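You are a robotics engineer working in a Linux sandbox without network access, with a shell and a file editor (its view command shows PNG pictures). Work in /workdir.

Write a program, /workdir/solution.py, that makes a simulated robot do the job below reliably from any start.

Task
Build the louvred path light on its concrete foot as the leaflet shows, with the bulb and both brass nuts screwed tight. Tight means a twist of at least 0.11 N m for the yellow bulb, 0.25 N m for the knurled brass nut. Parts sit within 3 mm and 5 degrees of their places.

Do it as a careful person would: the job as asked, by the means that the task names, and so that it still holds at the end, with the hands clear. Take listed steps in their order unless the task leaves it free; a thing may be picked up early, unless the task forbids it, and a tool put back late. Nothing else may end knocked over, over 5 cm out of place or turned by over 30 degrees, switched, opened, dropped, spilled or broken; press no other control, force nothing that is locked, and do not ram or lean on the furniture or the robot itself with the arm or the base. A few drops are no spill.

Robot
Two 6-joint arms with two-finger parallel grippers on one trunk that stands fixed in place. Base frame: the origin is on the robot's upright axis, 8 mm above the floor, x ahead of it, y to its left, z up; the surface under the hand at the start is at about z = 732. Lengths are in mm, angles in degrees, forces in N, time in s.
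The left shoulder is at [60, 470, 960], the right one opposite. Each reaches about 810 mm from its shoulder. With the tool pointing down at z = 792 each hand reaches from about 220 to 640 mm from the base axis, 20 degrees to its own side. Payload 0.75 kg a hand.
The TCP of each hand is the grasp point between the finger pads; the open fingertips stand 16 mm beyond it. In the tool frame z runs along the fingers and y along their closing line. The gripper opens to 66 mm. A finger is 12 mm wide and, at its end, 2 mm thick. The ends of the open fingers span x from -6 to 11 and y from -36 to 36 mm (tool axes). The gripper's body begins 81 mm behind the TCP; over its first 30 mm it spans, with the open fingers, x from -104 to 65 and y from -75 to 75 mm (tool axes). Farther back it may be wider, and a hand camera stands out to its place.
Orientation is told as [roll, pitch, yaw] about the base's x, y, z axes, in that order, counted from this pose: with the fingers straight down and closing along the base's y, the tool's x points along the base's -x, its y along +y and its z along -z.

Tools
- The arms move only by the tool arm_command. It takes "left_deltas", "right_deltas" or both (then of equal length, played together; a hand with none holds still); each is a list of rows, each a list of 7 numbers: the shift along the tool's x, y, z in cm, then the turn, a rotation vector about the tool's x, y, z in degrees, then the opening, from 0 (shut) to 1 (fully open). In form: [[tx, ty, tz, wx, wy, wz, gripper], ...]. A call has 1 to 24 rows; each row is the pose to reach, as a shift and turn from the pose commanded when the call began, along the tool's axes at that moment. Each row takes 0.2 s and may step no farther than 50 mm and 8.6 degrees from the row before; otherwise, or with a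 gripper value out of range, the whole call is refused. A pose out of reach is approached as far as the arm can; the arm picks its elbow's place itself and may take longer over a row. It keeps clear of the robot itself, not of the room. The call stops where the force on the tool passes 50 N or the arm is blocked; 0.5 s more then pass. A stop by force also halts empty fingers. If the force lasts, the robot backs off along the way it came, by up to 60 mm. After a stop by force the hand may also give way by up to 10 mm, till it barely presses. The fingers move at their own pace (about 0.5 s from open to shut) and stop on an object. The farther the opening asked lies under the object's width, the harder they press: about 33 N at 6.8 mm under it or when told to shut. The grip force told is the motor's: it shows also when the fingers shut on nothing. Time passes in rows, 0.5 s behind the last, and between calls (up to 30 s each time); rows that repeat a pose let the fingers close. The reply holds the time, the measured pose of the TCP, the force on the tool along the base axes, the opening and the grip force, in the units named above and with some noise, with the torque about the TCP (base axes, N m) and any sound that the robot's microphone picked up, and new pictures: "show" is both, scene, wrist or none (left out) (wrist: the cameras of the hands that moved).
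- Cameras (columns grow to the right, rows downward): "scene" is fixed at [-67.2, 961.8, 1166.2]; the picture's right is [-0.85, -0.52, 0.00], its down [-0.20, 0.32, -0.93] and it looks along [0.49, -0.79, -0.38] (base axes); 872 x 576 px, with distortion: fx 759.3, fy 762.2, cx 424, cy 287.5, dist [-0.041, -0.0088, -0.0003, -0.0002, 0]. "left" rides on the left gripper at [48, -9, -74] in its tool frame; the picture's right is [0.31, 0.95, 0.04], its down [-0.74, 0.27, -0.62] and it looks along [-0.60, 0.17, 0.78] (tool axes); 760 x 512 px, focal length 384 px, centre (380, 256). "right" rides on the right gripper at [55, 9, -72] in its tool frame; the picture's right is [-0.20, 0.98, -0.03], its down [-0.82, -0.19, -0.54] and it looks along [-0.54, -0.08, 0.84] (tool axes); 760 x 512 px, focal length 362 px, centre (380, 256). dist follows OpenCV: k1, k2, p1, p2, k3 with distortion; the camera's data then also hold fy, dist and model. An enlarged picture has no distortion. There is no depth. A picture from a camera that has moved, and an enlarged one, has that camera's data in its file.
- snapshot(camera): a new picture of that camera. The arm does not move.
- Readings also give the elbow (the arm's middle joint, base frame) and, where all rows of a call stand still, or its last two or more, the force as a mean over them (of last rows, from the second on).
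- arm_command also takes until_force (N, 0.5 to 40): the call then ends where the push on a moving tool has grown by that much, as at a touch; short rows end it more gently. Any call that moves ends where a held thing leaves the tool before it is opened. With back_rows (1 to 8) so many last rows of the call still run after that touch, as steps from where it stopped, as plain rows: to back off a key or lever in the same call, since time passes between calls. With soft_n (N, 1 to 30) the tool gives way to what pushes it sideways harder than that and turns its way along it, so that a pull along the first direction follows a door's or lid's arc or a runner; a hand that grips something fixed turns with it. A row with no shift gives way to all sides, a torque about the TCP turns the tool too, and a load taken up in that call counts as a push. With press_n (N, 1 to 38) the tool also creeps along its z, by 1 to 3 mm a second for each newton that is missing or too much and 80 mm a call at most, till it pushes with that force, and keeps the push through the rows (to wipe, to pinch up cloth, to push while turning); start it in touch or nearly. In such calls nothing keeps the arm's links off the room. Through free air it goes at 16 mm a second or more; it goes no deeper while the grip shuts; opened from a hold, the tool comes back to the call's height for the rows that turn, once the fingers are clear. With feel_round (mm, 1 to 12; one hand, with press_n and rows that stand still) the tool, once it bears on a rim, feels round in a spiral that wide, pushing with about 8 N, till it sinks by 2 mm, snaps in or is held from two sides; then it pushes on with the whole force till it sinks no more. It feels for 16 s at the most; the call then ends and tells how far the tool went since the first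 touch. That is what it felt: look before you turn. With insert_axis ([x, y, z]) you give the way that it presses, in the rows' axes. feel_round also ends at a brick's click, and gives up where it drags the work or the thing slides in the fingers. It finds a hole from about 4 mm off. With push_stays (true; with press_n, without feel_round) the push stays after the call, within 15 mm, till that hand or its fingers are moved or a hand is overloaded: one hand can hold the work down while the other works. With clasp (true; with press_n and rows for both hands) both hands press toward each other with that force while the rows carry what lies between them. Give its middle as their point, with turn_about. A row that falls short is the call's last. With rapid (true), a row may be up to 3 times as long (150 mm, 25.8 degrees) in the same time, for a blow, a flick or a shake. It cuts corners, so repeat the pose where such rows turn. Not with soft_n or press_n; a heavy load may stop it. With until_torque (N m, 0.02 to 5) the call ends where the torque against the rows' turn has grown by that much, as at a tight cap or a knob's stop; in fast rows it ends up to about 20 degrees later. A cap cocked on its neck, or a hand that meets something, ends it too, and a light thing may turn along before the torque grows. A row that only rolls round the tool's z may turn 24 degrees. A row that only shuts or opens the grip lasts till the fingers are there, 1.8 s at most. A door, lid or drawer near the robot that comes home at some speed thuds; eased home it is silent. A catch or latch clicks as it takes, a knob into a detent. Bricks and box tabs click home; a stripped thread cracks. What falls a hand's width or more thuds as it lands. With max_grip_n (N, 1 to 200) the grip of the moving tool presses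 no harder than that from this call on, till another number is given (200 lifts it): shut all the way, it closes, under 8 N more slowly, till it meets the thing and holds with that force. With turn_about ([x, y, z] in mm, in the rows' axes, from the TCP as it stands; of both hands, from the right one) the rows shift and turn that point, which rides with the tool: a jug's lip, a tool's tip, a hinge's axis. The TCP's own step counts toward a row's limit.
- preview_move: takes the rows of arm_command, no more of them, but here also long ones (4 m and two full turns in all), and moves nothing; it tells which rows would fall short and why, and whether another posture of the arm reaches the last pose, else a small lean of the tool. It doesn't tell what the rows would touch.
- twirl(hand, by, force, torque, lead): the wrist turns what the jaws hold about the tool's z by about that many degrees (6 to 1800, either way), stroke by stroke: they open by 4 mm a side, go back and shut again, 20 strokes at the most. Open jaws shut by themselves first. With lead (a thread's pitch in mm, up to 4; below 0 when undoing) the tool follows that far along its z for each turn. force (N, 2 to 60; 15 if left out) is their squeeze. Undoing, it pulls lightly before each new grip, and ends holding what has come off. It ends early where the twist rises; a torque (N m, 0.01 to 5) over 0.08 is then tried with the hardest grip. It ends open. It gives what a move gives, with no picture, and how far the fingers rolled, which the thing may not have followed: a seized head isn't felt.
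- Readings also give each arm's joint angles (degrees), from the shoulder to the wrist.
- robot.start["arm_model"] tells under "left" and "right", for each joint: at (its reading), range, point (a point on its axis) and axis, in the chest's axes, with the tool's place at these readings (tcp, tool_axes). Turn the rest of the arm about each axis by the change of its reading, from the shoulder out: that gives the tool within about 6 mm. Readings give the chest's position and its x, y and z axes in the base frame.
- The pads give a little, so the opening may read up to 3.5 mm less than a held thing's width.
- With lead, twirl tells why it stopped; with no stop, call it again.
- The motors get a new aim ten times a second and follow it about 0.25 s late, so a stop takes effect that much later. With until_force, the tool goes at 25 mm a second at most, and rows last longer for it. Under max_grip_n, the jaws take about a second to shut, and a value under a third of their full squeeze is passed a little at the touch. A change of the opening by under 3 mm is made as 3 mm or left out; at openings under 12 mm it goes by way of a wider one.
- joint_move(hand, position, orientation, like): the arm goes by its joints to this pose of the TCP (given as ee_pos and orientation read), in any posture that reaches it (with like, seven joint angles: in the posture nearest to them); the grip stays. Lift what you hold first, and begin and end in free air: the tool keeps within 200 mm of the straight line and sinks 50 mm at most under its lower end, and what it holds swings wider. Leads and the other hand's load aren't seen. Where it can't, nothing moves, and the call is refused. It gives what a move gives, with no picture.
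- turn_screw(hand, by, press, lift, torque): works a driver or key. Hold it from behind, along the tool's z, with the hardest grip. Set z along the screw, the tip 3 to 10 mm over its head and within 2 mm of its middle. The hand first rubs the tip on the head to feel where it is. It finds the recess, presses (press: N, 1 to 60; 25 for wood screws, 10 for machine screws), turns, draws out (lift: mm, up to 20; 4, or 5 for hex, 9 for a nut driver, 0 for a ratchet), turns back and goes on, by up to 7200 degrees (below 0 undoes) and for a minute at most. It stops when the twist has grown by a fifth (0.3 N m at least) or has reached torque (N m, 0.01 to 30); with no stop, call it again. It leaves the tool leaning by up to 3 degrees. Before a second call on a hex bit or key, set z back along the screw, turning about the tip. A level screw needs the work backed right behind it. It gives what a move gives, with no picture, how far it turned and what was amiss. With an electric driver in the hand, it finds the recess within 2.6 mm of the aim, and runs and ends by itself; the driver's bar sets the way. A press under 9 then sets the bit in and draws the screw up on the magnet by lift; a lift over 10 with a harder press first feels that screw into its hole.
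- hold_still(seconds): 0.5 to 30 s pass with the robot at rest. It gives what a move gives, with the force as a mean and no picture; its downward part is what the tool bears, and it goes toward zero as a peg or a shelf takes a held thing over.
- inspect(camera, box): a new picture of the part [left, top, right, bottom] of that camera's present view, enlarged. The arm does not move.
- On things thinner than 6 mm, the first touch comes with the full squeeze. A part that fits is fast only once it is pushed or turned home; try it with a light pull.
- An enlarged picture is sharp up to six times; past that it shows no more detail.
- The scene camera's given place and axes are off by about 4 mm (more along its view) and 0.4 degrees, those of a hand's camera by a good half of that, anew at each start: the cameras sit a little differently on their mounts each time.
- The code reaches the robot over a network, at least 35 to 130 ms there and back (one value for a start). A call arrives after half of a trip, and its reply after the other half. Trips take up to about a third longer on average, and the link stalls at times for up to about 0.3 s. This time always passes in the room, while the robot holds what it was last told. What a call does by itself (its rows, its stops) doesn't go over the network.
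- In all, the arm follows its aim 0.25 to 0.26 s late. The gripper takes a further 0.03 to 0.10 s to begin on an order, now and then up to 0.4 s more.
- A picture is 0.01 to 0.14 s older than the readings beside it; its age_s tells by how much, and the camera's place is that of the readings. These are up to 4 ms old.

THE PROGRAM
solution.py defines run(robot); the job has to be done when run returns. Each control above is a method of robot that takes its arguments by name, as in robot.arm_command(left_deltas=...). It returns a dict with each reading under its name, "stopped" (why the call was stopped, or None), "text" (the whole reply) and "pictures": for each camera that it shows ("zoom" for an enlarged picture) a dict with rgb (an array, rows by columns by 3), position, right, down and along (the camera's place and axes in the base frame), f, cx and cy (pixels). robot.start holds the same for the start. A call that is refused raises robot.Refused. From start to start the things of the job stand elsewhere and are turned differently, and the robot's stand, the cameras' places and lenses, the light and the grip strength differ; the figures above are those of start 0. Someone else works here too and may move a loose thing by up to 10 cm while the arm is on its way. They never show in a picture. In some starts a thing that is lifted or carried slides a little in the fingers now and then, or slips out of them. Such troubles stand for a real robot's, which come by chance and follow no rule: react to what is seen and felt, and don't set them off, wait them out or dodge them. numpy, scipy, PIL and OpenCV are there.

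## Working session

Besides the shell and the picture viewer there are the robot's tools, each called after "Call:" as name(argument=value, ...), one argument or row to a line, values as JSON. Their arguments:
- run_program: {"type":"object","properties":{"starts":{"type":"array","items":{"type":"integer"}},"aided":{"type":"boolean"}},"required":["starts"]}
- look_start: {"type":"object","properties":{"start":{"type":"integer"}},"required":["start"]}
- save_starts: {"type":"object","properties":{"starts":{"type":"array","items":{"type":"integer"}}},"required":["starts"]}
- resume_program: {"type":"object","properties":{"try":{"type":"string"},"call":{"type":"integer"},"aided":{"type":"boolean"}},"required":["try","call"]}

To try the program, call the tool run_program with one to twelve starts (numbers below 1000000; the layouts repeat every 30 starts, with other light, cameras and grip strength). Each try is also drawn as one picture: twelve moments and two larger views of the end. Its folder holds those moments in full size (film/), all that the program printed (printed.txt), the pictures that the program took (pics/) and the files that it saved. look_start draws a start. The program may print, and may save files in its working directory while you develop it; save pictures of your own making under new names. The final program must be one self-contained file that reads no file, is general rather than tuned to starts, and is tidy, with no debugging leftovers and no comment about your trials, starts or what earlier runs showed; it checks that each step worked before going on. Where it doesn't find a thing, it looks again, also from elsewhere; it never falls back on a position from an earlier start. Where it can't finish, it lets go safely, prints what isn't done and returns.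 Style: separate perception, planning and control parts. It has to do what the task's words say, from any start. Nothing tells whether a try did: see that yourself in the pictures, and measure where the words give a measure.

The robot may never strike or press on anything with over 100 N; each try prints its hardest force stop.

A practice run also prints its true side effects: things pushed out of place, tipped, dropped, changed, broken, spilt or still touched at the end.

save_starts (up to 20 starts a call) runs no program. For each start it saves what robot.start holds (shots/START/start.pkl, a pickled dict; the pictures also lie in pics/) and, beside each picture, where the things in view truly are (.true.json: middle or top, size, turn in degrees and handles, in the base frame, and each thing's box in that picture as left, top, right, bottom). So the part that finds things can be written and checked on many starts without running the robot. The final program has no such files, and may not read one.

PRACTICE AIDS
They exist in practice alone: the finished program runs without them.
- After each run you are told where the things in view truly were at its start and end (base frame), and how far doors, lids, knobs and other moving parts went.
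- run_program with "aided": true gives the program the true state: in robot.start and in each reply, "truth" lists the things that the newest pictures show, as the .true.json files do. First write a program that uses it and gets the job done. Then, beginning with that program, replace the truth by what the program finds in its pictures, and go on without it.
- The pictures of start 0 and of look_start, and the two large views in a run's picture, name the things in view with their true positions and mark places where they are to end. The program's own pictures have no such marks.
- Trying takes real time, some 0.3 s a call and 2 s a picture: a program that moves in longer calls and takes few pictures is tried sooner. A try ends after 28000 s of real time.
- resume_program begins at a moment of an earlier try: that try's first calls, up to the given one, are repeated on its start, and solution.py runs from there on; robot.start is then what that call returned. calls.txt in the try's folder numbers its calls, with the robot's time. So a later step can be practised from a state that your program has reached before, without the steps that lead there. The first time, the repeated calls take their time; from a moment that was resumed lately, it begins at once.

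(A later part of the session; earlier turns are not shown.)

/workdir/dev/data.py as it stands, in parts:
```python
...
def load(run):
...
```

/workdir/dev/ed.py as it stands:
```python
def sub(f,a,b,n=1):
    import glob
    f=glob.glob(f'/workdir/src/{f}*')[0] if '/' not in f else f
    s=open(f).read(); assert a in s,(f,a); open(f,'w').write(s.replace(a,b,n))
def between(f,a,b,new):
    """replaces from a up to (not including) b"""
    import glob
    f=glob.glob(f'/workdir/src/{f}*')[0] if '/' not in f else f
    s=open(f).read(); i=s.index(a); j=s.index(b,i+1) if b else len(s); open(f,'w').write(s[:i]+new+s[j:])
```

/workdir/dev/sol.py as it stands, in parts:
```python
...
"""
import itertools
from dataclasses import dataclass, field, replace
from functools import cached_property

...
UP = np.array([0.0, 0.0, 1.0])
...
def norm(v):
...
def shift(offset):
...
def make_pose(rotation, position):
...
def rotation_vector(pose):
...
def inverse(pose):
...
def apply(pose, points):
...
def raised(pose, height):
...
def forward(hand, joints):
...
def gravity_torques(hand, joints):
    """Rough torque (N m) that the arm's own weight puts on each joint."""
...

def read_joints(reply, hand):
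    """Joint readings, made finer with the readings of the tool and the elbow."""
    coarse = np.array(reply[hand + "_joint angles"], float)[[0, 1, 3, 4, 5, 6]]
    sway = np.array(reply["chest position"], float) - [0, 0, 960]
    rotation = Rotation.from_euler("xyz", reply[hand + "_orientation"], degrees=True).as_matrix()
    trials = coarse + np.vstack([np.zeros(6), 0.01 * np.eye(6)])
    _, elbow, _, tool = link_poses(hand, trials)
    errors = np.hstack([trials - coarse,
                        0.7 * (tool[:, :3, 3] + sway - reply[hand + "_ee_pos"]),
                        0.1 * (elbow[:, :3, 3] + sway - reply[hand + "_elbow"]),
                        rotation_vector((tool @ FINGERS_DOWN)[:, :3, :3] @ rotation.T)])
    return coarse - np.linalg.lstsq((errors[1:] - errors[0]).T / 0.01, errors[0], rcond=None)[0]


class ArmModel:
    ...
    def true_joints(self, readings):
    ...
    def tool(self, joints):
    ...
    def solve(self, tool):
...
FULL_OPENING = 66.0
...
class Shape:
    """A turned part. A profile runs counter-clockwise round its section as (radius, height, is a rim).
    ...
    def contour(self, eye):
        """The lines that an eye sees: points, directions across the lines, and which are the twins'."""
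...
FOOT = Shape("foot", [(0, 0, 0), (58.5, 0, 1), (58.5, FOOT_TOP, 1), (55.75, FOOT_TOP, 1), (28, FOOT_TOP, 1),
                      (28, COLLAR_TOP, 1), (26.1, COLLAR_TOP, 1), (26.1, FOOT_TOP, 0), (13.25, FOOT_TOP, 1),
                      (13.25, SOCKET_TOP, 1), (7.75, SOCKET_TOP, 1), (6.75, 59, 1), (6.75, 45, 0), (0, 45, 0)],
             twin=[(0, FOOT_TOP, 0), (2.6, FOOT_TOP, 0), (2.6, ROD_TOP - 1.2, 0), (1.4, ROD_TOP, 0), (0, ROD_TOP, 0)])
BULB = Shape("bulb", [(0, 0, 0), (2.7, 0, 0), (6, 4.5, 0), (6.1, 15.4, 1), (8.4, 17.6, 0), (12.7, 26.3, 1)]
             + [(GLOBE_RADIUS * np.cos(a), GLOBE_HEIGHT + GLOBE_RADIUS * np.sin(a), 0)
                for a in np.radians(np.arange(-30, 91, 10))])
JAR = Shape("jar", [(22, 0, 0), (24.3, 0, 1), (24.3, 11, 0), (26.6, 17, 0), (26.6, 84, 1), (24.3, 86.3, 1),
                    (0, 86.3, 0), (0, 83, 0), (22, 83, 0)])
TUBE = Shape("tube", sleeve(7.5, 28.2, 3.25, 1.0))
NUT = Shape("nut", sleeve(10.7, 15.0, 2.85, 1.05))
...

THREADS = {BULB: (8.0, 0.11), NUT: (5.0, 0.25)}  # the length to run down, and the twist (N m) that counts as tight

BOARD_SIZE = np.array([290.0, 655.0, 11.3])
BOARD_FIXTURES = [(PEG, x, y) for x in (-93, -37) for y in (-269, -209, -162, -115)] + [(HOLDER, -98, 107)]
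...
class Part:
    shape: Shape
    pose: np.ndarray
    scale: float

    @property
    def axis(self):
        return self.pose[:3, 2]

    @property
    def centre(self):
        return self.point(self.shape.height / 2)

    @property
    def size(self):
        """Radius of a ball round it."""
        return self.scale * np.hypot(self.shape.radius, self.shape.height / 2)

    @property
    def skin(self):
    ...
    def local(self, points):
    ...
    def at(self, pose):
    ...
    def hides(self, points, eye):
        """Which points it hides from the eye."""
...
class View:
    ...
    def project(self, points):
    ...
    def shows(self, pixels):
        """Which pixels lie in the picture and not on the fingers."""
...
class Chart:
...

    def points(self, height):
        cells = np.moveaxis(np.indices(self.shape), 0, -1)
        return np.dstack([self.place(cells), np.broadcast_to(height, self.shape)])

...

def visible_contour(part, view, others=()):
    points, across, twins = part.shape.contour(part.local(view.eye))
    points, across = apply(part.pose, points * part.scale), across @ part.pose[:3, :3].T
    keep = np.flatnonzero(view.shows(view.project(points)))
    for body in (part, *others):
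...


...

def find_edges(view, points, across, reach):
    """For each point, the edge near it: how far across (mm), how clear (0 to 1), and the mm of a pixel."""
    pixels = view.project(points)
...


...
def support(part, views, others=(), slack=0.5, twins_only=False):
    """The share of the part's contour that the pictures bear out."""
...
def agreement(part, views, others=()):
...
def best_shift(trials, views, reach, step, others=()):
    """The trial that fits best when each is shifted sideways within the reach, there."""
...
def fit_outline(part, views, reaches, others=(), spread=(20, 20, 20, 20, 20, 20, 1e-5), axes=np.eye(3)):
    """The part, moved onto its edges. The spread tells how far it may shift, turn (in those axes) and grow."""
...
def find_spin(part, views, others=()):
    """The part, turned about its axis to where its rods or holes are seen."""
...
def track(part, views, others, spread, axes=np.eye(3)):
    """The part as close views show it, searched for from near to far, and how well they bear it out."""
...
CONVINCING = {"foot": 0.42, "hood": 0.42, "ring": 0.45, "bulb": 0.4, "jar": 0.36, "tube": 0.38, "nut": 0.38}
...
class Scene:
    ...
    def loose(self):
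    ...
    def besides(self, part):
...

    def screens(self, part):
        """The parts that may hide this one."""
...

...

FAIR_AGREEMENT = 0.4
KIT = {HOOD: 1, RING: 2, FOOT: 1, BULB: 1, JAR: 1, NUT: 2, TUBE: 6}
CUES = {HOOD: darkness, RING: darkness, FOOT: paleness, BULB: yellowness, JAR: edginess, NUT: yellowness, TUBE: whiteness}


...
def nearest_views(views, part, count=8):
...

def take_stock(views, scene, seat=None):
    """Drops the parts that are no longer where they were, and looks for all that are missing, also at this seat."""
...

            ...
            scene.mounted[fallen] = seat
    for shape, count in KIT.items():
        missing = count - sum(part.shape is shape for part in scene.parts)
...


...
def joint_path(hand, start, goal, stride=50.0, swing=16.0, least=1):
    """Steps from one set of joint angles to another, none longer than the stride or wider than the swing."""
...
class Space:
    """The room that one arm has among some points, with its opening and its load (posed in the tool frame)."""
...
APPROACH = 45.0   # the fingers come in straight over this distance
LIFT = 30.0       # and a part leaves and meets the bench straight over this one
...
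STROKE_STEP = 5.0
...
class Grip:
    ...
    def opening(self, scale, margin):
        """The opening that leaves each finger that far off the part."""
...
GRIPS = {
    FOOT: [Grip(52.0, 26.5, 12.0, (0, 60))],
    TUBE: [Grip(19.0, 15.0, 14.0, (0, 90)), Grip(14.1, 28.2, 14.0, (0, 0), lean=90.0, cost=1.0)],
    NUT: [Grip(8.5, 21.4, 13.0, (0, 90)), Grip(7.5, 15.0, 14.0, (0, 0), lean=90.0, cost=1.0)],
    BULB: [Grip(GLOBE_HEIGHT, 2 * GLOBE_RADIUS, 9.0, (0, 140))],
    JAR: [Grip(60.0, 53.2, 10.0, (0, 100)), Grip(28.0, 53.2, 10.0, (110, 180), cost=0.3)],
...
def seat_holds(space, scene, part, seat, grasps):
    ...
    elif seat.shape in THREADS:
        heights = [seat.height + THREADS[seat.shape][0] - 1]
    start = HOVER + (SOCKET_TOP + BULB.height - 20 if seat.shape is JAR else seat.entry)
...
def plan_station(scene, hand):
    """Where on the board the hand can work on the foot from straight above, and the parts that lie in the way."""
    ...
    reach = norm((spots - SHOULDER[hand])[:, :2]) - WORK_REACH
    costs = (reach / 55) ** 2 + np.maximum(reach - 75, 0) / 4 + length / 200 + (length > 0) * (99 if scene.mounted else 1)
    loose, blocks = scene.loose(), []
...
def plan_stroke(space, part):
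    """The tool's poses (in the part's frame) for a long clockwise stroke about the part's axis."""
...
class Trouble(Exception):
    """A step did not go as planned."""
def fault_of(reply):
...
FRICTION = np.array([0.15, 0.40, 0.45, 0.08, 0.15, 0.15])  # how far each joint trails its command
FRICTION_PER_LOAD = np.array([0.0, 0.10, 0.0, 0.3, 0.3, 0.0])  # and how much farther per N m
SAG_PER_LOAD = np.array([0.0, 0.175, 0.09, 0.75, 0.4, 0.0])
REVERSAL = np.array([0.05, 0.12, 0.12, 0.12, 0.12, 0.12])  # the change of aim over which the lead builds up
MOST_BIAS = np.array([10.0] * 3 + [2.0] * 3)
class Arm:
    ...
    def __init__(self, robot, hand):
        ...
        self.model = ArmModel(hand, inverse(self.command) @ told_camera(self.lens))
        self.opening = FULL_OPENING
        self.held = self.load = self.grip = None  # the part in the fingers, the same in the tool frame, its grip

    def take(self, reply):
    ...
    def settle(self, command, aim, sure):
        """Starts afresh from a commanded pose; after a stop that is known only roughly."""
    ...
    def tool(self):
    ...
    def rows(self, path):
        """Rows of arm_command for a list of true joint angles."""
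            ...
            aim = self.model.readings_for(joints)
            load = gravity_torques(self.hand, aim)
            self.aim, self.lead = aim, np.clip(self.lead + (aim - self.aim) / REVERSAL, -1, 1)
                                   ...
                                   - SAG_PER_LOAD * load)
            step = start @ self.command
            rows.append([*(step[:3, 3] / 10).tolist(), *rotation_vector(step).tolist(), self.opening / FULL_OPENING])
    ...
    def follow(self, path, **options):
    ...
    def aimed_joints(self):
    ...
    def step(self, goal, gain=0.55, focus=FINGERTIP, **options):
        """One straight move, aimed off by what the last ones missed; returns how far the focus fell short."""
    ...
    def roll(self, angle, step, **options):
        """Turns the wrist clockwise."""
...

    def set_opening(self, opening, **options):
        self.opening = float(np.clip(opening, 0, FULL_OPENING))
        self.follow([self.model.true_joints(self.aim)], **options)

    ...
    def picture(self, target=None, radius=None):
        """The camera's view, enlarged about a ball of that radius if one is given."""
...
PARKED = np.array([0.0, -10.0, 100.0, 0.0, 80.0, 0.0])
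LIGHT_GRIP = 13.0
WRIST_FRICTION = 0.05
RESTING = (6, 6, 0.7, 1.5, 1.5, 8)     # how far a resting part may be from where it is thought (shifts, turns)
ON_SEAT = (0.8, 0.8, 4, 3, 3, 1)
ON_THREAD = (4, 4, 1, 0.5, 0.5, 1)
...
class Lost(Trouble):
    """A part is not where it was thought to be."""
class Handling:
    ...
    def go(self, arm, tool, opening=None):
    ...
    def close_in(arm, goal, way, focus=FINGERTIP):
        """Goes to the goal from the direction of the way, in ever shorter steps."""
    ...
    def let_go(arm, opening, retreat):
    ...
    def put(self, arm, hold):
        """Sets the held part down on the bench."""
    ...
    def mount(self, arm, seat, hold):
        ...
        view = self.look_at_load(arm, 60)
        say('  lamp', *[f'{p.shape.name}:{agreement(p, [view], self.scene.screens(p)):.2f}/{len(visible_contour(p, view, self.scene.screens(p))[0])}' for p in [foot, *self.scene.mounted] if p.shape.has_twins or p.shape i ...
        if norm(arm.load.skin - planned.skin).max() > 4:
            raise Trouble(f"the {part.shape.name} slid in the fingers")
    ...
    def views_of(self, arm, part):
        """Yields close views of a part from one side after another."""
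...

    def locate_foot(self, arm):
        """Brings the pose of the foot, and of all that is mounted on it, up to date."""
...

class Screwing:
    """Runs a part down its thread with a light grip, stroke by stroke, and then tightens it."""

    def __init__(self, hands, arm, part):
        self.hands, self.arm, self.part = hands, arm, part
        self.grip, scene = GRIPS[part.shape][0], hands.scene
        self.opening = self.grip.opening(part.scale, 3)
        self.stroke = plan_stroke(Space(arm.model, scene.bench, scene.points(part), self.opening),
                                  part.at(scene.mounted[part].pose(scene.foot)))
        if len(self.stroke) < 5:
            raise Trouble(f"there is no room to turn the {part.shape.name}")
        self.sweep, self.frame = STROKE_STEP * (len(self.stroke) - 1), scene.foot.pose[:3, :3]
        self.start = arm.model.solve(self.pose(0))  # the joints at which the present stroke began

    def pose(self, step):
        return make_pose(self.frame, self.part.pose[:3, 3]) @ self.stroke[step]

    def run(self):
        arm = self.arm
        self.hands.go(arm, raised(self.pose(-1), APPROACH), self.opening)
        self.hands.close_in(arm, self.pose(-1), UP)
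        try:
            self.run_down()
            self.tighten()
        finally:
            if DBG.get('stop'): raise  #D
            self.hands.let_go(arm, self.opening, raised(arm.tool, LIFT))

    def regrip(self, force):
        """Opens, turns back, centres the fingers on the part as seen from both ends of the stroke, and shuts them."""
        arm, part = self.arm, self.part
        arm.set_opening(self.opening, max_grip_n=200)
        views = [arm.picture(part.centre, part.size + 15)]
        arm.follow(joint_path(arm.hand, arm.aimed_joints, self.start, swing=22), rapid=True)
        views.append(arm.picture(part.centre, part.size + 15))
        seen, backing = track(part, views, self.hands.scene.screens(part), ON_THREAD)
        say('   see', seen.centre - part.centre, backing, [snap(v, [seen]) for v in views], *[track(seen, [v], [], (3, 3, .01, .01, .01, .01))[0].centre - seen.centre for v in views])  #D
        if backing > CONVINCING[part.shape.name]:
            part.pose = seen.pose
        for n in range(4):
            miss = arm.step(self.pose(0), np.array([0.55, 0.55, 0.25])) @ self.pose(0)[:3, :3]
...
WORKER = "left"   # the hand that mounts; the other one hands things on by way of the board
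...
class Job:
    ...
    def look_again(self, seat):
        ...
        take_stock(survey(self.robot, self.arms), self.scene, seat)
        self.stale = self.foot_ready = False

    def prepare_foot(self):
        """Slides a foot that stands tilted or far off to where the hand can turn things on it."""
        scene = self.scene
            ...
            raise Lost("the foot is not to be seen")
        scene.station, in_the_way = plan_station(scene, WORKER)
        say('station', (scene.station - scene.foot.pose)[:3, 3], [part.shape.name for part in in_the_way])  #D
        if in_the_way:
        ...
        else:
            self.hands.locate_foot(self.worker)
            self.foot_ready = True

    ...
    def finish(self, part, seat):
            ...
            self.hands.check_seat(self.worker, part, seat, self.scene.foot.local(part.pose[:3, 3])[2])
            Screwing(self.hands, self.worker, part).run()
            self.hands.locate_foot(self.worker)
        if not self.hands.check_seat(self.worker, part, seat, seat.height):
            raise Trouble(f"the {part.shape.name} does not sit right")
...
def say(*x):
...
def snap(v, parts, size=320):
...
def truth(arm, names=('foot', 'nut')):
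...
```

```bash
cd /workdir && dev/lg | awk '!/!!/ || n++<3' | tail -28; grep -v '^right\|^chest\|^truth' runs/035*/printed.txt | cut -c1-200
```

```text
228 0 (0.1 0.0 2.4) (0.9 0.3 -4.1) 32.80 0.50 foot[405, 257, 814]/-90/0 bulb[405, 256, 818]/-53/0
230 12 0.04 (0.7 -0.4 2.4) (1.4 -1.6 0.2) 32.80 1.91 foot[405, 256, 814]/-90/0 bulb[405, 256, 818]/-54/0
232 12 -0.11 (4.0 -2.4 2.5) (2.4 -1.2 5.4) 32.80 1.22 foot[409, 254, 814]/-93/0 bulb[409, 254, 818]/-56/0
234 12 0.05 (6.0 -3.4 2.3) (0.6 1.0 15.6) 32.80 1.93 foot[410, 253, 814]/-94/0 bulb[410, 253, 818]/-58/0
236 12 0.16 (6.5 -3.3 2.2) (0.3 0.2 18.2) 32.80 1.87 foot[411, 253, 814]/-94/0 bulb[411, 253, 818]/-59/0
238 12 0.16 (7.1 -4.0 2.1) (3.1 -1.1 14.1) 32.80 2.30 foot[412, 252, 814]/-95/0 bulb[412, 252, 818]/-61/0
240 12 0.26 (7.4 -4.6 2.5) (1.5 -2.1 9.4) 32.80 2.82 foot[412, 251, 814]/-97/0 bulb[412, 251, 818]/-62/0
242 12 0.35 (9.0 -5.7 2.1) (1.1 -1.4 17.2) 32.80 2.81 foot[413, 250, 814]/-99/0 bulb[413, 250, 818]/-64/0
244 12 0.47 (9.3 -6.0 2.1) (2.1 -2.5 14.4) 32.80 3.61 foot[414, 250, 814]/-99/0 bulb[414, 250, 818]/-65/0
246 12 0.57 (9.5 -6.2 2.1) (-0.1 -0.6 14.2) 32.80 3.79 foot[414, 250, 814]/-101/0 bulb[414, 250, 818]/-67/0
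248 still 0.47 (9.4 -6.2 2.1) (-0.7 -1.1 13.1) 32.80 3.59 foot[414, 250, 814]/-101/0 bulb[414, 250, 818]/-67/0
250 open (7.2 -3.4 -4.8) (3.2 -1.4 2.4) 39.80 1.41 foot[414, 250, 814]/-101/0 bulb[414, 250, 818]/-67/0
252 wait (7.2 -3.4 -4.8) (3.1 -1.2 2.5) 39.80 1.41 foot[414, 250, 814]/-101/0 bulb[414, 250, 818]/-67/0
clock: 241.7
left_ee_pos: [415.0, 252.3, 838.2]
left_orientation: [1.5, -1.7, -74.5]
left_contact_force: [-0.1, -0.6, 14.2]
left_still pressing with: 12
left_wrist_torque: [-0.38, 0.55, 0.57]
left_width: 32.8
left_finger_force: 30.9
left_joint angles: [31.5, 21.9, 0.0, 104.6, 0.0, 51.3, -43.0]
left_elbow: [202.9, 383.0, 1216.0]
left joints allow a turn about the tool's z of: [130.0, -220.0]
```

```bash
cd /workdir && python3 - <<'E'
import sys; sys.path.insert(0,'dev')
from ed import *
sub('a_g','def read_joints(','''def lever_arms(hand, joints):
    """The torque (N m) that each joint needs for a downward push of one newton at the TCP."""
    heights = forward(hand, joints + np.vstack([np.zeros(6), 0.01 * np.eye(6)]))[:, 2, 3] / 1000
    return (heights[0] - heights[1:]) / np.radians(0.01)


def read_joints(''')
sub('g_','REVERSAL =','STIFFNESS = np.array([0.75, 4.6, 4.0, 1.36, 0.65, 0.2])  # N m per degree\nREVERSAL =')
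sub('g_','        self.opening = FULL_OPENING\n','        self.opening, self.press = FULL_OPENING, 0.0\n')
between('g_','            load = gravity_torques(self.hand, aim)','            step = start','''            load, push = gravity_torques(self.hand, aim), self.press * lever_arms(self.hand, joints)
            self.aim, self.lead = aim, np.clip(self.lead + (aim - self.aim) / REVERSAL + push, -1, 1)
            self.command = forward(self.hand, aim + (FRICTION + FRICTION_PER_LOAD * np.abs(load)) * self.lead
                                   - SAG_PER_LOAD * load + push / STIFFNESS)
''')
sub('g_','    def set_opening(','''    def bear_down(self, press):
        """From the next move on, stays where it is and pushes down with that force."""
        self.settle(self.command, self.readings, self.sure)
        self.press = press

    def set_opening(''')
sub('g_','self.follow([self.model.true_joints(self.aim)], **options)','self.follow([self.aimed_joints], **options)')

# compound lamp
sub('a_s','''    scale: float

    @property
    def axis''','''    scale: float
    riders: tuple = ()  # parts that are seen as one with it, posed in its frame

    @property
    def members(self):
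        return [self] + [rider.at(self.pose @ rider.pose) for rider in self.riders]

    @property
    def axis''')
between('c_','def visible_contour','def find_edges','''def contour_of(part, eye):
    """The lines that an eye sees of a part and its riders, as in Shape.contour, in the base frame."""
    found = []
    for member in part.members:
        points, across, twins = member.shape.contour(member.local(eye))
        found.append((apply(member.pose, points * member.scale), across @ member.pose[:3, :3].T,
                      twins | (member.shape in (TUBE, NUT))))
    return [np.concatenate(column) for column in zip(*found)]


def visible_contour(part, view, others=()):
    points, across, twins = contour_of(part, view.eye)
    keep = np.flatnonzero(view.shows(view.project(points)))
    for body in (*part.members, *others):
        keep = keep[~body.hides(points[keep], view.eye)]
    return points[keep], across[keep], twins[keep]


def visible_share(part, view, others):
    points = contour_of(part, view.eye)[0]
    return len(visible_contour(part, view, others)[0]) / max((~part.hides(points, view.eye)).sum(), 1)


''')
between('d_','    def screens(','    def points(','''    def screens(self, part, unless=()):
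        """The parts that may hide this one."""
        return [other for other in self.besides(part)
                if other.shape is not JAR and other not in unless and norm(other.centre - part.centre) < 220]

    def lamp(self):
        """The foot with its topmost plate and all above that as riders, and the parts that may hide them."""
        foot, crown = self.foot, []
        for part in sorted(self.mounted, key=lambda part: self.mounted[part].height):
            if part.shape not in (BULB, JAR):
                crown = [part] if part.shape.has_twins else crown + [part]
        riders = tuple(part.at(inverse(foot.pose) @ part.pose) for part in crown)
        return replace(foot, riders=riders), self.screens(foot, crown)

    def move_lamp(self, motion):
        for part in (self.foot, *self.mounted):
            part.pose = motion @ part.pose

''')
between('d_','def take_stock','    for shape, count in KIT','''def find_lamp(views, scene, reach):
    """Moves the foot and all on it to where the views show them, within the reach; False if they do not."""
    start = scene.foot.pose
    for stage in (lambda lamp, others: best_shift([lamp], views, reach, 2.5, others if reach < 20 else ()),
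                  lambda lamp, others: fit_outline(lamp, views, (3, 2), others, (*ON_BOARD, 1e-5)),
                  lambda lamp, others: find_spin(lamp, views, others),
                  lambda lamp, others: fit_outline(lamp, views, (2, 1, 0.6, 0.6), others, (*ON_BOARD, 1e-5))):
        scene.move_lamp(stage(*scene.lamp()).pose @ inverse(scene.foot.pose))
    lamp, others = scene.lamp()
    say('  foot', (lamp.pose - start)[:3, 3], rotation_vector(lamp.pose @ inverse(start)), support(lamp, views, others), agreement(lamp, views, others), support(lamp, views, others, twins_only=True), *[snap(v, [lamp, *others]) for v in views[:2]])  #D
    if agreement(lamp, views, others) > LAMP_AGREEMENT:
        return True
    scene.move_lamp(start @ inverse(lamp.pose))
    return False


def take_stock(views, scene, seat=None):
    """Drops the parts that are no longer where they were, and looks for all that are missing, also at this seat."""
    def seen_again(part):
        near, others = nearest_views(views, part), scene.screens(part)
        seen = fit_outline(part, near, (2, 1.4, 1), others, (2, 2, 1, 3, 3, 5, 1e-5))
        say('   still', part.shape.name, seen.centre - part.centre, agreement(seen, near, others))  #D
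        return agreement(seen, near, others), seen

    for part in scene.loose() + [part for part in scene.parts if part.shape is FOOT and not scene.mounted]:
        if seen_again(part)[0] < FAIR_AGREEMENT:
            scene.parts.remove(part)
    if scene.mounted and find_lamp(nearest_views(views, scene.foot, 4), scene, 110) and seat not in scene.mounted.values():
        trials = [Part(seat.shape, seat.pose(scene.foot, height), scene.bench.scale)
                  for height in np.arange(seat.height, seat.entry + 1, 3)]
        backing, fallen = max(map(seen_again, trials), key=lambda option: option[0])
        if backing > FAIR_AGREEMENT:
            scene.parts = [part for part in scene.parts if part.shape is not seat.shape or norm(part.centre - fallen.centre) > 9]
            scene.parts.append(fallen)
            scene.mounted[fallen] = seat
''')
sub('d_','FAIR_AGREEMENT = 0.4\n','FAIR_AGREEMENT = 0.4\nLAMP_AGREEMENT = 0.25\nON_BOARD = (6, 6, 0.7, 0.5, 0.5, 8)\n')
between('h_','    def locate_foot','class Screwing','''    def locate_lamp(self, arm):
        if not find_lamp(list(itertools.islice(self.views_of(arm, self.scene.foot), 2)), self.scene, 15):
            raise Lost("the foot is not where it was")


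''')
between('h_','class Screwing',None,'''class Screwing:
    """Runs a part down its thread stroke by stroke and tightens it, bearing down so that the foot stays put."""

    LIGHT_GRIP = 18.0
    WRIST_FRICTION = 0.05  # N m

    def __init__(self, hands, arm, part):
        self.hands, self.scene, self.arm, self.part = hands, hands.scene, arm, part
        self.grip = GRIPS[part.shape][0]
        self.opening = self.grip.opening(part.scale, 3)
        self.stroke = plan_stroke(Space(arm.model, self.scene.bench, self.scene.points(part), self.opening),
                                  part.at(self.scene.mounted[part].pose(self.scene.foot)))
        if len(self.stroke) < 5:
            raise Trouble(f"there is no room to turn the {part.shape.name}")
        self.sweep = STROKE_STEP * (len(self.stroke) - 1)
        self.frame = self.scene.foot.pose[:3, :3]
        self.start = arm.model.solve(self.pose(0))  # the joints at which the present stroke began

    def pose(self, step):
        return make_pose(self.frame, self.part.pose[:3, 3]) @ self.stroke[step]

    def run(self):
        arm, thread = self.arm, THREADS[self.part.shape]
        expected = int(360 * thread.turns / self.sweep) + 2
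        self.hands.go(arm, raised(self.pose(-1), APPROACH), self.opening)
        self.hands.close_in(arm, self.pose(-1), UP)
        try:
            for count in range(2 * expected):
                self.regrip()
                if count > expected and self.tighten(thread.tight) or self.run_down() and self.tighten(thread.tight):
                    return
                self.ease_off()
            raise Trouble(f"the {self.part.shape.name} does not come tight")
        finally:
            self.ease_off()
            self.hands.let_go(arm, self.opening, raised(arm.tool, LIFT))

    def ease_off(self):
        self.arm.bear_down(0)
        self.arm.set_opening(self.arm.opening)

    def regrip(self):
        """Opens, turns back, centres the fingers on the part as seen from both ends of the stroke, and shuts them."""
        arm, part = self.arm, self.part
        arm.set_opening(self.opening, max_grip_n=200)
        views = [arm.picture(part.centre, part.size + 15)]
        arm.follow(joint_path(arm.hand, arm.aimed_joints, np.r_[arm.aimed_joints[:5], self.start[5]], swing=22), rapid=True)
        views.append(arm.picture(part.centre, part.size + 15))
        seen, backing = track(part, views, self.scene.screens(part), ON_THREAD)
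        say('   see', seen.centre - part.centre, backing, self.scene.foot.local(seen.pose[:3, 3])[2], *[snap(v, [seen]) for v in views if backing < .55])  #D
        if backing < CONVINCING[part.shape.name]:
            raise Trouble(f"the {part.shape.name} is not between the fingers")
        self.scene.move_lamp(shift((seen.centre - part.centre) * [1, 1, 0]))
        part.pose = shift(seen.centre - part.centre) @ part.pose
        for n in range(4):
            miss = arm.step(self.pose(0), np.array([0.55, 0.55, 0.25])) @ self.pose(0)[:3, :3]
            if (np.abs(miss) < [0.6, 1.2, 2.0]).all():
                break
        self.start = arm.joints
        arm.bear_down(0)
        arm.set_opening(0, max_grip_n=self.LIGHT_GRIP)
        say('   grip', n, miss, apply(inverse(arm.tool), part.centre), arm.width, truth(arm))  #D
        if abs(arm.width - part.scale * self.grip.width) > 4:
            raise Trouble(f"the fingers missed the {part.shape.name}")

    @property
    def stroke_left(self):
        return self.sweep - abs(self.arm.aimed_joints[5] - self.start[5])

    def run_down(self):
        """Turns briskly, with a grip so light that it cannot strip the thread; tells whether the twist rose."""
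        arm = self.arm
        arm.bear_down(4)
        try:
            arm.roll(max(self.stroke_left, 1), 9.0, until_torque=0.12, max_grip_n=self.LIGHT_GRIP)
        except Trouble:
            return True
        say('   stroke', arm.twisting, (arm.tool - self.pose(0))[:3, 3], arm.width, arm.reply[arm.hand + '_contact_force'][2], truth(arm))  #D
        return arm.twisting > 0.15

    def tighten(self, tight):
        """Turns on by small steps with the full grip; tells whether the twist got well above what counts as tight."""
        arm, twists, means = self.arm, [], [0.0] * 5
        arm.bear_down(12)
        arm.set_opening(0, max_grip_n=200)
        while self.stroke_left > 0 and arm.tool[2, 3] > self.pose(0)[2, 3] - 4.5:
            arm.roll(1.5 if means[-1] > 0.1 else 2.5, 3.0)
            twists.append(arm.twisting - self.WRIST_FRICTION)
            means.append(sum(twists[-3:]) / 3)
            if twists[-1] > tight + 0.18 or means[-1] > tight + 0.12:
                say('  tight', *twists, (arm.tool - self.pose(0))[:3, 3], arm.reply[arm.hand + '_contact_force'][2], truth(arm))  #D
                return True
            if len(twists) > 5 and (means[-1] < 0.04 or max(means[-5:]) < max(means[:-5]) + 0.005):
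                break
        say('  tight?', *twists, (arm.tool - self.pose(0))[:3, 3], arm.reply[arm.hand + '_contact_force'][2], truth(arm))  #D
        return max(means) > tight + 0.06
''')
sub('h_','LIGHT_GRIP = 13.0\nWRIST_FRICTION = 0.05\n','')
between('a_s','THREADS = ','BOARD_SIZE','''Thread = namedtuple("Thread", "length turns tight")  # the way to run down, and the twist (N m) that counts as tight
THREADS = {BULB: Thread(8.0, 3.0, 0.11), NUT: Thread(5.0, 5.5, 0.25)}

''')
sub('a_g','import itertools\n','import itertools\nfrom collections import namedtuple\n')
sub('f_','THREADS[seat.shape][0]','THREADS[seat.shape].length')
sub('i_','self.hands.locate_foot(self.worker)\n            self.foot_ready','self.hands.locate_lamp(self.worker)\n            self.foot_ready')
sub('i_','''            Screwing(self.hands, self.worker, part).run()
            self.hands.locate_foot(self.worker)
''','''            self.foot_ready = False
            Screwing(self.hands, self.worker, part).run()
            self.prepare_foot()
''')
sub('i_','plan_station(scene, WORKER)\n','(scene.foot.pose, []) if scene.mounted else plan_station(scene, WORKER)\n')
sub('f_',' + (length > 0) * (99 if scene.mounted else 1)',' + (length > 0)')
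between('h_',"        say('  lamp'","        if norm(arm.load.skin",'''        lamp, others = self.scene.lamp()  #D
        seen = best_shift([lamp], [view], 10, 1.0, others)  #D
        say('  lamp', agreement(lamp, [view], others), seen.centre - lamp.centre, agreement(seen, [view], others), len(visible_contour(lamp, view, others)[0]))  #D
''')
E
dev/use 028_start9 18; echo "sol.DBG.update(truth=('foot','bulb','nut'))" >> solution.py
```

```text
(no output)
```

Call:
resume_program(
  try="028_start9",
  call=18,
  aided=true,
)

```text
start 9: the program crashed; ended at 39 s after 0 calls; force stops 0; side effects: none; picture: runs/036_start9/film.png
truly, at the start (base frame, mm): concrete lamp foot middle [417.0, 245.0, 814.0], turned -71.0 degrees; tinted lamp jar middle [410.0, 367.0, 788.0], turned 104.0 degrees; white spacer tube middle [367.0, 60.0, 758.0], turned 3.0 degrees; white spacer tube middle [277.0, 55.0, 747.0], turned 90.0 degrees; green louvre ring middle [263.0, 440.0, 753.0], turned 88.0 degrees; white spacer tube middle [443.0, -121.0, 747.0], turned 136.0 degrees; white spacer tube middle [547.0, 153.0, 758.0], turned -43.0 degrees; green louvre ring middle [527.0, 444.0, 753.0], turned 170.0 degrees; white spacer tube middle [544.0, 272.0, 758.0], turned 78.0 degrees; white spacer tube middle [369.0, -136.0, 740.0], turned 1.0 degrees; black lamp hood middle [560.0, 9.0, 767.0], turned -126.0 degrees; yellow bulb middle [288.0, 247.0, 761.0], turned 113.0 degrees; knurled brass nut middle [261.0, 166.0, 740.0], turned -164.0 degrees; knurled brass nut middle [399.0, -24.0, 752.0], turned 135.0 degrees; path light board middle [417.0, 233.0, 745.0], turned -82.0 degrees
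truly, at the end (base frame, mm): concrete lamp foot middle [417.0, 245.0, 814.0], turned -71.0 degrees; tinted lamp jar middle [410.0, 367.0, 788.0], turned 104.0 degrees; white spacer tube middle [367.0, 60.0, 758.0], turned 3.0 degrees; white spacer tube middle [277.0, 55.0, 747.0], turned 90.0 degrees; green louvre ring middle [263.0, 440.0, 753.0], turned 88.0 degrees; white spacer tube middle [443.0, -121.0, 747.0], turned 136.0 degrees; white spacer tube middle [547.0, 153.0, 758.0], turned -43.0 degrees; green louvre ring middle [527.0, 444.0, 753.0], turned 170.0 degrees; white spacer tube middle [544.0, 272.0, 758.0], turned 78.0 degrees; white spacer tube middle [369.0, -136.0, 740.0], turned 1.0 degrees; black lamp hood middle [560.0, 9.0, 767.0], turned -126.0 degrees; yellow bulb middle [288.0, 247.0, 761.0], turned 113.0 degrees; knurled brass nut middle [261.0, 166.0, 740.0], turned -164.0 degrees; knurled brass nut middle [399.0, -24.0, 752.0], turned 135.0 degrees; path light board middle [417.0, 233.0, 745.0], turned -82.0 degrees; path light leaflet middle [822.0, 366.0, 865.0], turned -87.0 degrees
Traceback (most recent call last):
  File "solution.py", line 4, in run
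    def run(robot): sol.run(robot)
                    ~~~~~~~^^^^^^^
  File "/workdir/dev/sol.py", line 2293, in run
    if RESUME: return resumed(robot)  #D
                      ~~~~~~~^^^^^^^
  File "/workdir/dev/sol.py", line 2347, in resumed
    DBG['calls'] = RESUME[1]; work(load_state(*RESUME, robot))
                              ~~~~^^^^^^^^^^^^^^^^^^^^^^^^^^^^
  File "/workdir/dev/sol.py", line 2300, in work
    job.build()
    ~~~~~~~~~^^
  File "/workdir/dev/sol.py", line 2183, in build
    self.advance(seat)
    ~~~~~~~~~~~~^^^^^^
  File "/workdir/dev/sol.py", line 2200, in advance
    self.prepare_foot()
    ~~~~~~~~~~~~~~~~~^^
  File "/workdir/dev/sol.py", line 2226, in prepare_foot
    self.hands.locate_lamp(self.worker)
    ~~~~~~~~~~~~~~~~~~~~~~^^^^^^^^^^^^^
  File "/workdir/dev/sol.py", line 2003, in locate_lamp
    if not find_lamp(list(itertools.islice(self.views_of(arm, self.scene.foot), 2)), self.scene, 15):
                     ~~~~^^^^^^^^^^^^^^^^^^^^^^^^^^^^^^^^^^^^^^^^^^^^^^^^^^^^^^^^^^
  File "/workdir/dev/sol.py", line 1990, in views_of
    self.park(next(other for other in self.arms.values() if other is not arm))
    ~~~~~~~~~^^^^^^^^^^^^^^^^^^^^^^^^^^^^^^^^^^^^^^^^^^^^^^^^^^^^^^^^^^^^^^^^^
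  File "/workdir/dev/sol.py", line 1833, in park
    self.move(arm, PARKED)
    ~~~~~~~~~^^^^^^^^^^^^^
  File "/workdir/dev/sol.py", line 1829, in move
    arm.travel(corners)
    ~~~~~~~~~~^^^^^^^^^
  File "/workdir/dev/sol.py", line 1758, in travel
    self.follow(path[1:], rapid=True)
    ~~~~~~~~~~~^^^^^^^^^^^^^^^^^^^^^^
  File "/workdir/dev/sol.py", line 1735, in follow
    rows = self.rows(path[first:first + 24])
  File "/workdir/dev/sol.py", line 1723, in rows
    load, push = gravity_torques(self.hand, aim), self.press * lever_arms(self.hand, joints)
                                                  ^^^^^^^^^^
AttributeError: 'Arm' object has no attribute 'press'
```

```bash
cd /workdir && dev/lg | grep 'stroke\|!!\|MARK\|tight\|TROUBLE\| foot \|lamp' | sed 's/; the comm.*//' | cut -c1-170| head -90
```

```text
18 MARK bulb t 38.90
```

```bash
cd /workdir && echo "Arm.press = 0.0" >> dev/dbg.py; dev/use 028_start9 18; echo "sol.DBG.update(truth=('foot','bulb','nut'))" >> solution.py; python3 -m pyflakes dev/sol.py 2>&1 | head -5
```

```text
python3.13: No module named pyflakes
```

Call:
resume_program(
  try="028_start9",
  call=18,
  aided=true,
)

```text
start 9: the program ran to its end; ended at 608 s after 704 calls; force stops 0; side effects: none; picture: runs/037_start9/film.png
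truly, at the start (base frame, mm): concrete lamp foot middle [417.0, 245.0, 814.0], turned -71.0 degrees; tinted lamp jar middle [410.0, 367.0, 788.0], turned 104.0 degrees; white spacer tube middle [367.0, 60.0, 758.0], turned 3.0 degrees; white spacer tube middle [277.0, 55.0, 747.0], turned 90.0 degrees; green louvre ring middle [263.0, 440.0, 753.0], turned 88.0 degrees; white spacer tube middle [443.0, -121.0, 747.0], turned 136.0 degrees; white spacer tube middle [547.0, 153.0, 758.0], turned -43.0 degrees; green louvre ring middle [527.0, 444.0, 753.0], turned 170.0 degrees; white spacer tube middle [544.0, 272.0, 758.0], turned 78.0 degrees; white spacer tube middle [369.0, -136.0, 740.0], turned 1.0 degrees; black lamp hood middle [560.0, 9.0, 767.0], turned -126.0 degrees; yellow bulb middle [288.0, 247.0, 761.0], turned 113.0 degrees; knurled brass nut middle [261.0, 166.0, 740.0], turned -164.0 degrees; knurled brass nut middle [399.0, -24.0, 752.0], turned 135.0 degrees; path light board middle [417.0, 233.0, 745.0], turned -82.0 degrees
truly, at the end (base frame, mm): concrete lamp foot middle [416.0, 246.0, 814.0], turned -75.0 degrees; tinted lamp jar middle [410.0, 367.0, 788.0], turned 104.0 degrees; white spacer tube middle [366.0, 60.0, 758.0], turned 3.0 degrees; white spacer tube middle [277.0, 55.0, 747.0], turned 90.0 degrees; green louvre ring middle [263.0, 441.0, 753.0], turned 88.0 degrees; white spacer tube middle [443.0, -121.0, 747.0], turned 136.0 degrees; white spacer tube middle [547.0, 153.0, 758.0], turned -43.0 degrees; green louvre ring middle [527.0, 444.0, 753.0], turned 170.0 degrees; white spacer tube middle [544.0, 272.0, 758.0], turned 78.0 degrees; white spacer tube middle [369.0, -136.0, 740.0], turned 1.0 degrees; black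 lamp hood middle [560.0, 9.0, 767.0], turned -126.0 degrees; yellow bulb middle [416.0, 246.0, 822.0], turned -96.0 degrees; knurled brass nut middle [261.0, 166.0, 740.0], turned -164.0 degrees; knurled brass nut middle [398.0, -24.0, 752.0], turned 135.0 degrees; path light board middle [416.0, 233.0, 745.0], turned -82.0 degrees; black lamp holder middle [457.0, 764.0, 761.0], turned -101.0 degrees
Stopped because the fingers missed the bulb. Not done: bulb, jar, tube, tube, ring, tube, tube, ring, tube, tube, hood, nut, nut.
```

```bash
cd /workdir && dev/lg | grep 'stroke\|!!\|MARK\|tight\|TROUBLE\| foot \|lamp' | sed 's/; the comm.*//' | cut -c1-170| head -90
```

```text
18 MARK bulb t 38.90
23 foot (-0.2 0.0 0.1) (-0.0 0.1 1.3) 0.81 0.82 0.80 #1 #2
36 lamp 0.76 (0.0 0.0 0.0) 0.76 130
70 tight? 0.04 -0.00 0.02 0.05 -0.01 0.03 (0.1 0.1 -1.2) 7.80 foot[418, 245, 814]/-71/0 bulb[418, 245, 824]/-161/0
89 tight? -0.06 0.01 0.01 0.00 0.00 -0.02 (0.0 -0.1 3.7) 0.60 foot[417, 245, 814]/-71/0 bulb[417, 245, 824]/-176/0
105 TROUBLE the fingers missed the bulb
110 foot (0.7 -0.4 -0.2) (0.1 -0.1 -0.0) 0.78 0.76 0.79 #8 #9
133 tight? -0.02 -0.02 0.02 -0.05 0.03 -0.05 (-0.3 0.3 -0.6) 3.80 foot[417, 245, 814]/-71/0 bulb[417, 245, 824]/169/0
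152 tight? -0.05 -0.05 -0.02 -0.02 0.03 0.01 (-0.1 -0.3 3.7) -1.10 foot[417, 245, 814]/-71/0 bulb[416, 245, 824]/154/0
168 TROUBLE the fingers missed the bulb
173 foot (0.2 -0.3 0.0) (0.1 -0.0 -0.3) 0.77 0.75 0.78 #11 #12
197 tight? -0.04 0.01 0.01 0.01 0.01 -0.01 (-0.1 0.3 1.0) 5.30 foot[417, 246, 814]/-71/0 bulb[417, 246, 824]/140/0
216 tight? 0.03 0.02 -0.02 -0.02 -0.07 -0.06 (0.0 0.1 2.2) -0.10 foot[418, 246, 814]/-71/0 bulb[418, 246, 824]/125/0
226 !! stopped in row 1 (left hand): the held thing left the tool
231 TROUBLE stopped in row 1 (left hand): the held thing left the tool
236 foot (-0.3 0.4 0.2) (-0.1 0.1 -0.3) 0.78 0.78 0.79 #14 #15
261 tight? -0.04 0.02 -0.00 0.03 0.03 0.03 (0.2 -0.3 1.0) 3.70 foot[418, 247, 814]/-71/0 bulb[418, 247, 824]/110/0
280 tight? -0.03 -0.03 -0.04 0.01 -0.00 -0.05 (-0.3 -0.2 3.4) 0.20 foot[417, 247, 814]/-71/0 bulb[417, 247, 824]/96/0
299 tight? -0.06 -0.02 -0.01 -0.06 -0.03 -0.03 (-0.5 -1.2 9.8) -2.40 foot[416, 247, 814]/-76/0 bulb[416, 247, 824]/81/0
315 TROUBLE the fingers missed the bulb
320 foot (-0.4 -0.4 -0.1) (0.0 -0.0 -4.7) 0.79 0.78 0.79 #17 #18
345 tight? -0.01 0.01 -0.02 0.03 -0.04 0.04 (-0.1 0.1 -1.2) 3.80 foot[419, 245, 814]/-76/0 bulb[419, 245, 824]/66/0
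364 tight? -0.03 -0.04 -0.04 -0.05 -0.02 -0.00 (-0.6 0.1 3.1) 0.00 foot[418, 245, 814]/-76/0 bulb[418, 245, 823]/51/0
380 TROUBLE the fingers missed the bulb
385 foot (-0.2 -0.4 -0.1) (-0.0 0.0 -0.2) 0.78 0.75 0.78 #20 #21
410 tight? 0.00 0.01 -0.01 0.02 0.00 0.03 (0.1 -1.3 -0.5) 3.40 foot[417, 245, 814]/-76/0 bulb[417, 245, 823]/37/0
429 tight? 0.01 -0.03 -0.03 -0.01 -0.00 0.05 (0.1 0.0 3.4) 0.00 foot[417, 245, 814]/-76/0 bulb[417, 245, 823]/22/0
439 !! stopped in row 1 (left hand): the held thing left the tool
444 TROUBLE stopped in row 1 (left hand): the held thing left the tool
449 foot (0.4 0.1 0.0) (-0.0 0.0 -0.1) 0.78 0.79 0.78 #23 #24
473 tight? -0.02 0.02 -0.04 0.03 -0.02 -0.00 (-0.2 0.5 -0.8) 2.90 foot[418, 246, 814]/-77/0 bulb[418, 246, 823]/6/0
492 tight? -0.01 -0.01 0.01 0.04 -0.01 -0.01 (-1.5 1.1 3.2) 0.10 foot[417, 247, 814]/-76/0 bulb[417, 247, 823]/-9/0
508 TROUBLE the fingers missed the bulb
513 foot (-0.1 -0.4 -0.2) (-0.0 0.0 0.7) 0.76 0.74 0.78 #26 #27
538 tight? -0.03 -0.01 0.02 0.01 0.01 0.04 (0.2 -0.4 -0.8) 6.30 foot[417, 247, 814]/-76/0 bulb[417, 247, 823]/-22/0
557 tight? -0.08 -0.04 0.00 -0.02 0.01 0.03 (-0.5 0.1 3.9) 0.30 foot[416, 247, 814]/-75/0 bulb[416, 247, 823]/-37/0
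567 !! stopped in row 1 (left hand): the held thing left the tool
572 TROUBLE stopped in row 1 (left hand): the held thing left the tool
577 foot (-0.3 -0.2 0.1) (0.1 -0.0 0.4) 0.78 0.74 0.79 #29 #30
599 tight? -0.02 -0.03 0.03 -0.06 0.03 -0.02 (-0.4 0.3 -1.5) 2.80 foot[416, 247, 814]/-75/0 bulb[416, 247, 823]/-52/0
618 tight? -0.03 -0.03 -0.05 -0.01 -0.06 -0.01 (-0.4 0.1 4.5) -0.70 foot[416, 247, 814]/-75/0 bulb[416, 247, 823]/-67/0
634 TROUBLE the fingers missed the bulb
639 foot (-0.0 -0.3 0.1) (0.0 -0.0 -0.3) 0.78 0.77 0.79 #32 #33
664 tight? 0.05 0.01 0.02 -0.02 0.02 0.03 (0.1 -0.1 -1.1) 7.90 foot[417, 247, 814]/-76/0 bulb[417, 247, 822]/-83/0
683 tight? 0.00 -0.03 0.01 -0.00 -0.03 -0.00 (-0.0 -0.3 3.5) 0.20 foot[417, 246, 814]/-75/0 bulb[417, 246, 822]/-97/0
699 TROUBLE the fingers missed the bulb
```

```bash
cd /workdir && python3 - <<'E'
import sys; sys.path.insert(0,'dev')
from ed import *
between('g_','            rows = self.rows(path[first','    @property\n    def aimed_joints','''            command, aim = self.command, self.aim
            try:
                self.take(self.robot.arm_command(**{self.hand + "_deltas": self.rows(path[first:first + 24])}, **options))
            except self.robot.Refused as refusal:
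                say('  !! refused', refusal)  #D
                self.settle(command, aim, self.sure)
                raise Trouble(f"a move was refused ({refusal})") from None
            if fault := fault_of(self.reply):
                self.settle(forward(self.hand, self.readings), self.readings, sure=False)
                raise Trouble(fault)

''')
sub('h_','''9.0, until_torque=0.12, max_grip_n=self.LIGHT_GRIP)
        except Trouble:
            return True''','''8.0, until_torque=0.12, max_grip_n=self.LIGHT_GRIP)
        except Trouble as stop:
            if "torque" not in str(stop):
                raise
            return True''')
E
dev/use 028_start9 18; echo "sol.DBG.update(truth=('foot','bulb','nut')); sol.PATIENCE=0" >> solution.py
```

```text
(no output)
```

Call:
resume_program(
  try="028_start9",
  call=18,
  aided=true,
)

```text
start 9: the program ran to its end; ended at 248 s after 225 calls; force stops 0; side effects: none; picture: runs/038_start9/film.png
truly, at the start (base frame, mm): concrete lamp foot middle [417.0, 245.0, 814.0], turned -71.0 degrees; tinted lamp jar middle [410.0, 367.0, 788.0], turned 104.0 degrees; white spacer tube middle [367.0, 60.0, 758.0], turned 3.0 degrees; white spacer tube middle [277.0, 55.0, 747.0], turned 90.0 degrees; green louvre ring middle [263.0, 440.0, 753.0], turned 88.0 degrees; white spacer tube middle [443.0, -121.0, 747.0], turned 136.0 degrees; white spacer tube middle [547.0, 153.0, 758.0], turned -43.0 degrees; green louvre ring middle [527.0, 444.0, 753.0], turned 170.0 degrees; white spacer tube middle [544.0, 272.0, 758.0], turned 78.0 degrees; white spacer tube middle [369.0, -136.0, 740.0], turned 1.0 degrees; black lamp hood middle [560.0, 9.0, 767.0], turned -126.0 degrees; yellow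 bulb middle [288.0, 247.0, 761.0], turned 113.0 degrees; knurled brass nut middle [261.0, 166.0, 740.0], turned -164.0 degrees; knurled brass nut middle [399.0, -24.0, 752.0], turned 135.0 degrees; path light board middle [417.0, 233.0, 745.0], turned -82.0 degrees
truly, at the end (base frame, mm): concrete lamp foot middle [418.0, 247.0, 814.0], turned -81.0 degrees; tinted lamp jar middle [418.0, 247.0, 826.0], turned 61.0 degrees; white spacer tube middle [366.0, 60.0, 758.0], turned 3.0 degrees; white spacer tube middle [277.0, 55.0, 747.0], turned 90.0 degrees; green louvre ring middle [263.0, 440.0, 753.0], turned 88.0 degrees; white spacer tube middle [443.0, -121.0, 747.0], turned 136.0 degrees; white spacer tube middle [547.0, 153.0, 758.0], turned -43.0 degrees; green louvre ring middle [527.0, 444.0, 753.0], turned 170.0 degrees; white spacer tube middle [544.0, 272.0, 758.0], turned 78.0 degrees; white spacer tube middle [369.0, -136.0, 740.0], turned 1.0 degrees; black lamp hood middle [560.0, 9.0, 767.0], turned -126.0 degrees; knurled brass nut middle [261.0, 166.0, 740.0], turned -164.0 degrees; knurled brass nut middle [399.0, -24.0, 752.0], turned 135.0 degrees; path light board middle [416.0, 233.0, 745.0], turned -82.0 degrees; black lamp holder middle [457.0, 764.0, 761.0], turned -101.0 degrees; amber bulb middle [536.0, 749.0, 764.0], turned -101.0 degrees
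Stopped because the jar is beside its seat. Not done: jar, tube, tube, ring, tube, tube, ring, tube, tube, hood, nut, nut.
```

```bash
cd /workdir && dev/lg | grep 'stroke\|!!\|MARK\|tight\|TROUBLE\| foot \|lamp' | sed 's/; the comm.*//' | cut -c1-210| head -90
```

```text
18 MARK bulb t 38.90
23 foot (-0.2 0.0 0.1) (-0.0 0.1 1.3) 0.81 0.81 0.79 #1 #2
36 lamp 0.72 (0.0 0.0 0.0) 0.72 122
65 stroke 0.04 (0.3 -0.0 -2.3) 32.80 10.60 foot[417, 244, 814]/-71/0 bulb[417, 245, 824]/120/0
76 stroke 0.03 (-0.1 -0.1 0.7) 32.80 6.90 foot[417, 245, 814]/-71/0 bulb[417, 245, 823]/40/0
86 stroke 0.00 (0.1 -0.4 -0.9) 32.80 8.20 foot[417, 244, 814]/-71/0 bulb[417, 244, 823]/-40/0
96 stroke 0.02 (0.4 0.2 -0.8) 32.80 10.10 foot[417, 245, 814]/-71/0 bulb[417, 245, 822]/-120/0
106 stroke 0.01 (-0.0 -0.2 -1.1) 33.00 7.50 foot[418, 245, 814]/-71/0 bulb[417, 245, 822]/161/0
116 stroke 0.03 (-0.1 0.3 -0.8) 32.80 7.70 foot[418, 245, 814]/-71/0 bulb[417, 245, 821]/81/0
126 stroke -0.01 (-0.1 0.1 -0.6) 33.00 7.80 foot[418, 245, 814]/-71/0 bulb[417, 245, 820]/1/0
136 stroke 0.01 (0.1 -0.2 -0.4) 32.80 7.20 foot[418, 246, 814]/-71/0 bulb[418, 246, 820]/-79/0
146 stroke 0.04 (0.4 0.8 -0.9) 32.80 9.60 foot[418, 246, 814]/-71/0 bulb[418, 246, 819]/-159/0
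157 stroke 0.03 (0.8 0.7 -1.1) 32.80 7.20 foot[418, 246, 814]/-71/0 bulb[418, 246, 819]/122/0
167 stroke -0.00 (0.3 0.3 -1.2) 32.80 9.10 foot[418, 246, 814]/-71/0 bulb[418, 246, 818]/41/0
179 !! stopped in row 10 (left hand): the torque grew by the amount asked
182 tight? 0.11 (0.4 0.6 -1.9) 13.70 foot[418, 246, 814]/-71/0 bulb[418, 246, 818]/-40/0
194 !! stopped in row 3 (left hand): the torque grew by the amount asked
200 tight 0.15 0.20 0.16 0.46 (0.4 1.2 1.1) 12.30 foot[418, 247, 814]/-81/0 bulb[418, 247, 817]/-52/0
210 foot (0.3 0.4 -0.3) (0.1 -0.1 -9.7) 0.79 0.80 0.80 #8 #9
211 MARK jar t 213.80
224 lamp 0.39 (0.0 0.0 0.0) 0.39 527
242 TROUBLE the jar is beside its seat
```

```bash
cd /workdir && dev/lg | tail -4; dev/sn 11-15; grep -h 'look jar\|seat jar' runs/02[78]*/log.txt
```

```text
237 reached 38.12 37.50
242 look jar (2.4 -1.7 -5.7) 3.91 0.78 #15
242 seat jar (4.0 4.4 -5.6) 3.91
242 TROUBLE the jar is beside its seat
25   look jar (0.6 -0.4 0.1) 0.23 0.70 #3
47   look jar (-0.2 -0.1 0.0) 0.45 0.71 #6
321   look jar (-0.1 -0.2 0.4) 0.20 0.67 #21
350   look jar (-0.3 -0.0 -4.0) 1.56 0.77 #25
350   seat jar (-1.1 -0.7 -4.0) 1.56
351   look jar (-0.2 -0.0 -4.1) 1.60 0.77 #26
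351   seat jar (-1.1 -0.7 -4.1) 1.60
352   look jar (-0.4 -0.0 -4.1) 1.67 0.77 #27
352   seat jar (-1.2 -0.9 -4.1) 1.67
353   look jar (-0.4 -0.0 -4.0) 1.67 0.77 #28
353   seat jar (-1.2 -1.0 -4.0) 1.67
354   look jar (-0.2 -0.0 -4.1) 1.58 0.76 #29
354   seat jar (-1.1 -0.7 -4.1) 1.58
355   look jar (-0.3 -0.0 -4.1) 1.61 0.77 #30
355   seat jar (-1.1 -0.8 -4.1) 1.61
356   look jar (-0.3 -0.0 -4.1) 1.57 0.77 #31
356   seat jar (-1.1 -0.7 -4.0) 1.57
357   look jar (-0.2 -0.0 -4.1) 1.57 0.77 #32
357   seat jar (-1.1 -0.6 -4.1) 1.57
358   look jar (-0.2 -0.0 -4.1) 1.56 0.77 #33
358   seat jar (-1.1 -0.6 -4.1) 1.56
359   look jar (-0.2 -0.0 -4.1) 1.57 0.77 #34
359   seat jar (-1.1 -0.6 -4.1) 1.57
149   look jar (-0.2 -0.0 0.8) 1.23 0.64 #13
178   look jar (-0.2 0.2 0.6) 0.77 0.66 #17
178   seat jar (0.0 0.8 0.6) 0.77
180   look jar (-0.5 -0.3 0.0) 0.14 0.07 #13
182   look jar (-0.1 0.2 -0.0) 0.09 0.11 #14
208   look jar (-0.0 -0.5 0.3) 0.32 0.64 #17
239   look jar (0.5 0.4 -3.2) 3.22 0.58 #21
239   seat jar (-2.7 -0.7 -3.1) 3.22
194   look jar (-0.0 0.1 -0.2) 0.12 0.66 #21
223   look jar (-1.2 0.4 0.1) 0.77 0.63 #25
223   seat jar (-0.3 1.8 0.1) 0.77
153   look jar (-0.9 -0.3 0.1) 1.43 0.68 #11
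182   look jar (0.0 0.5 -3.9) 0.75 0.71 #15
182   seat jar (-0.9 -0.3 -3.9) 0.75
```

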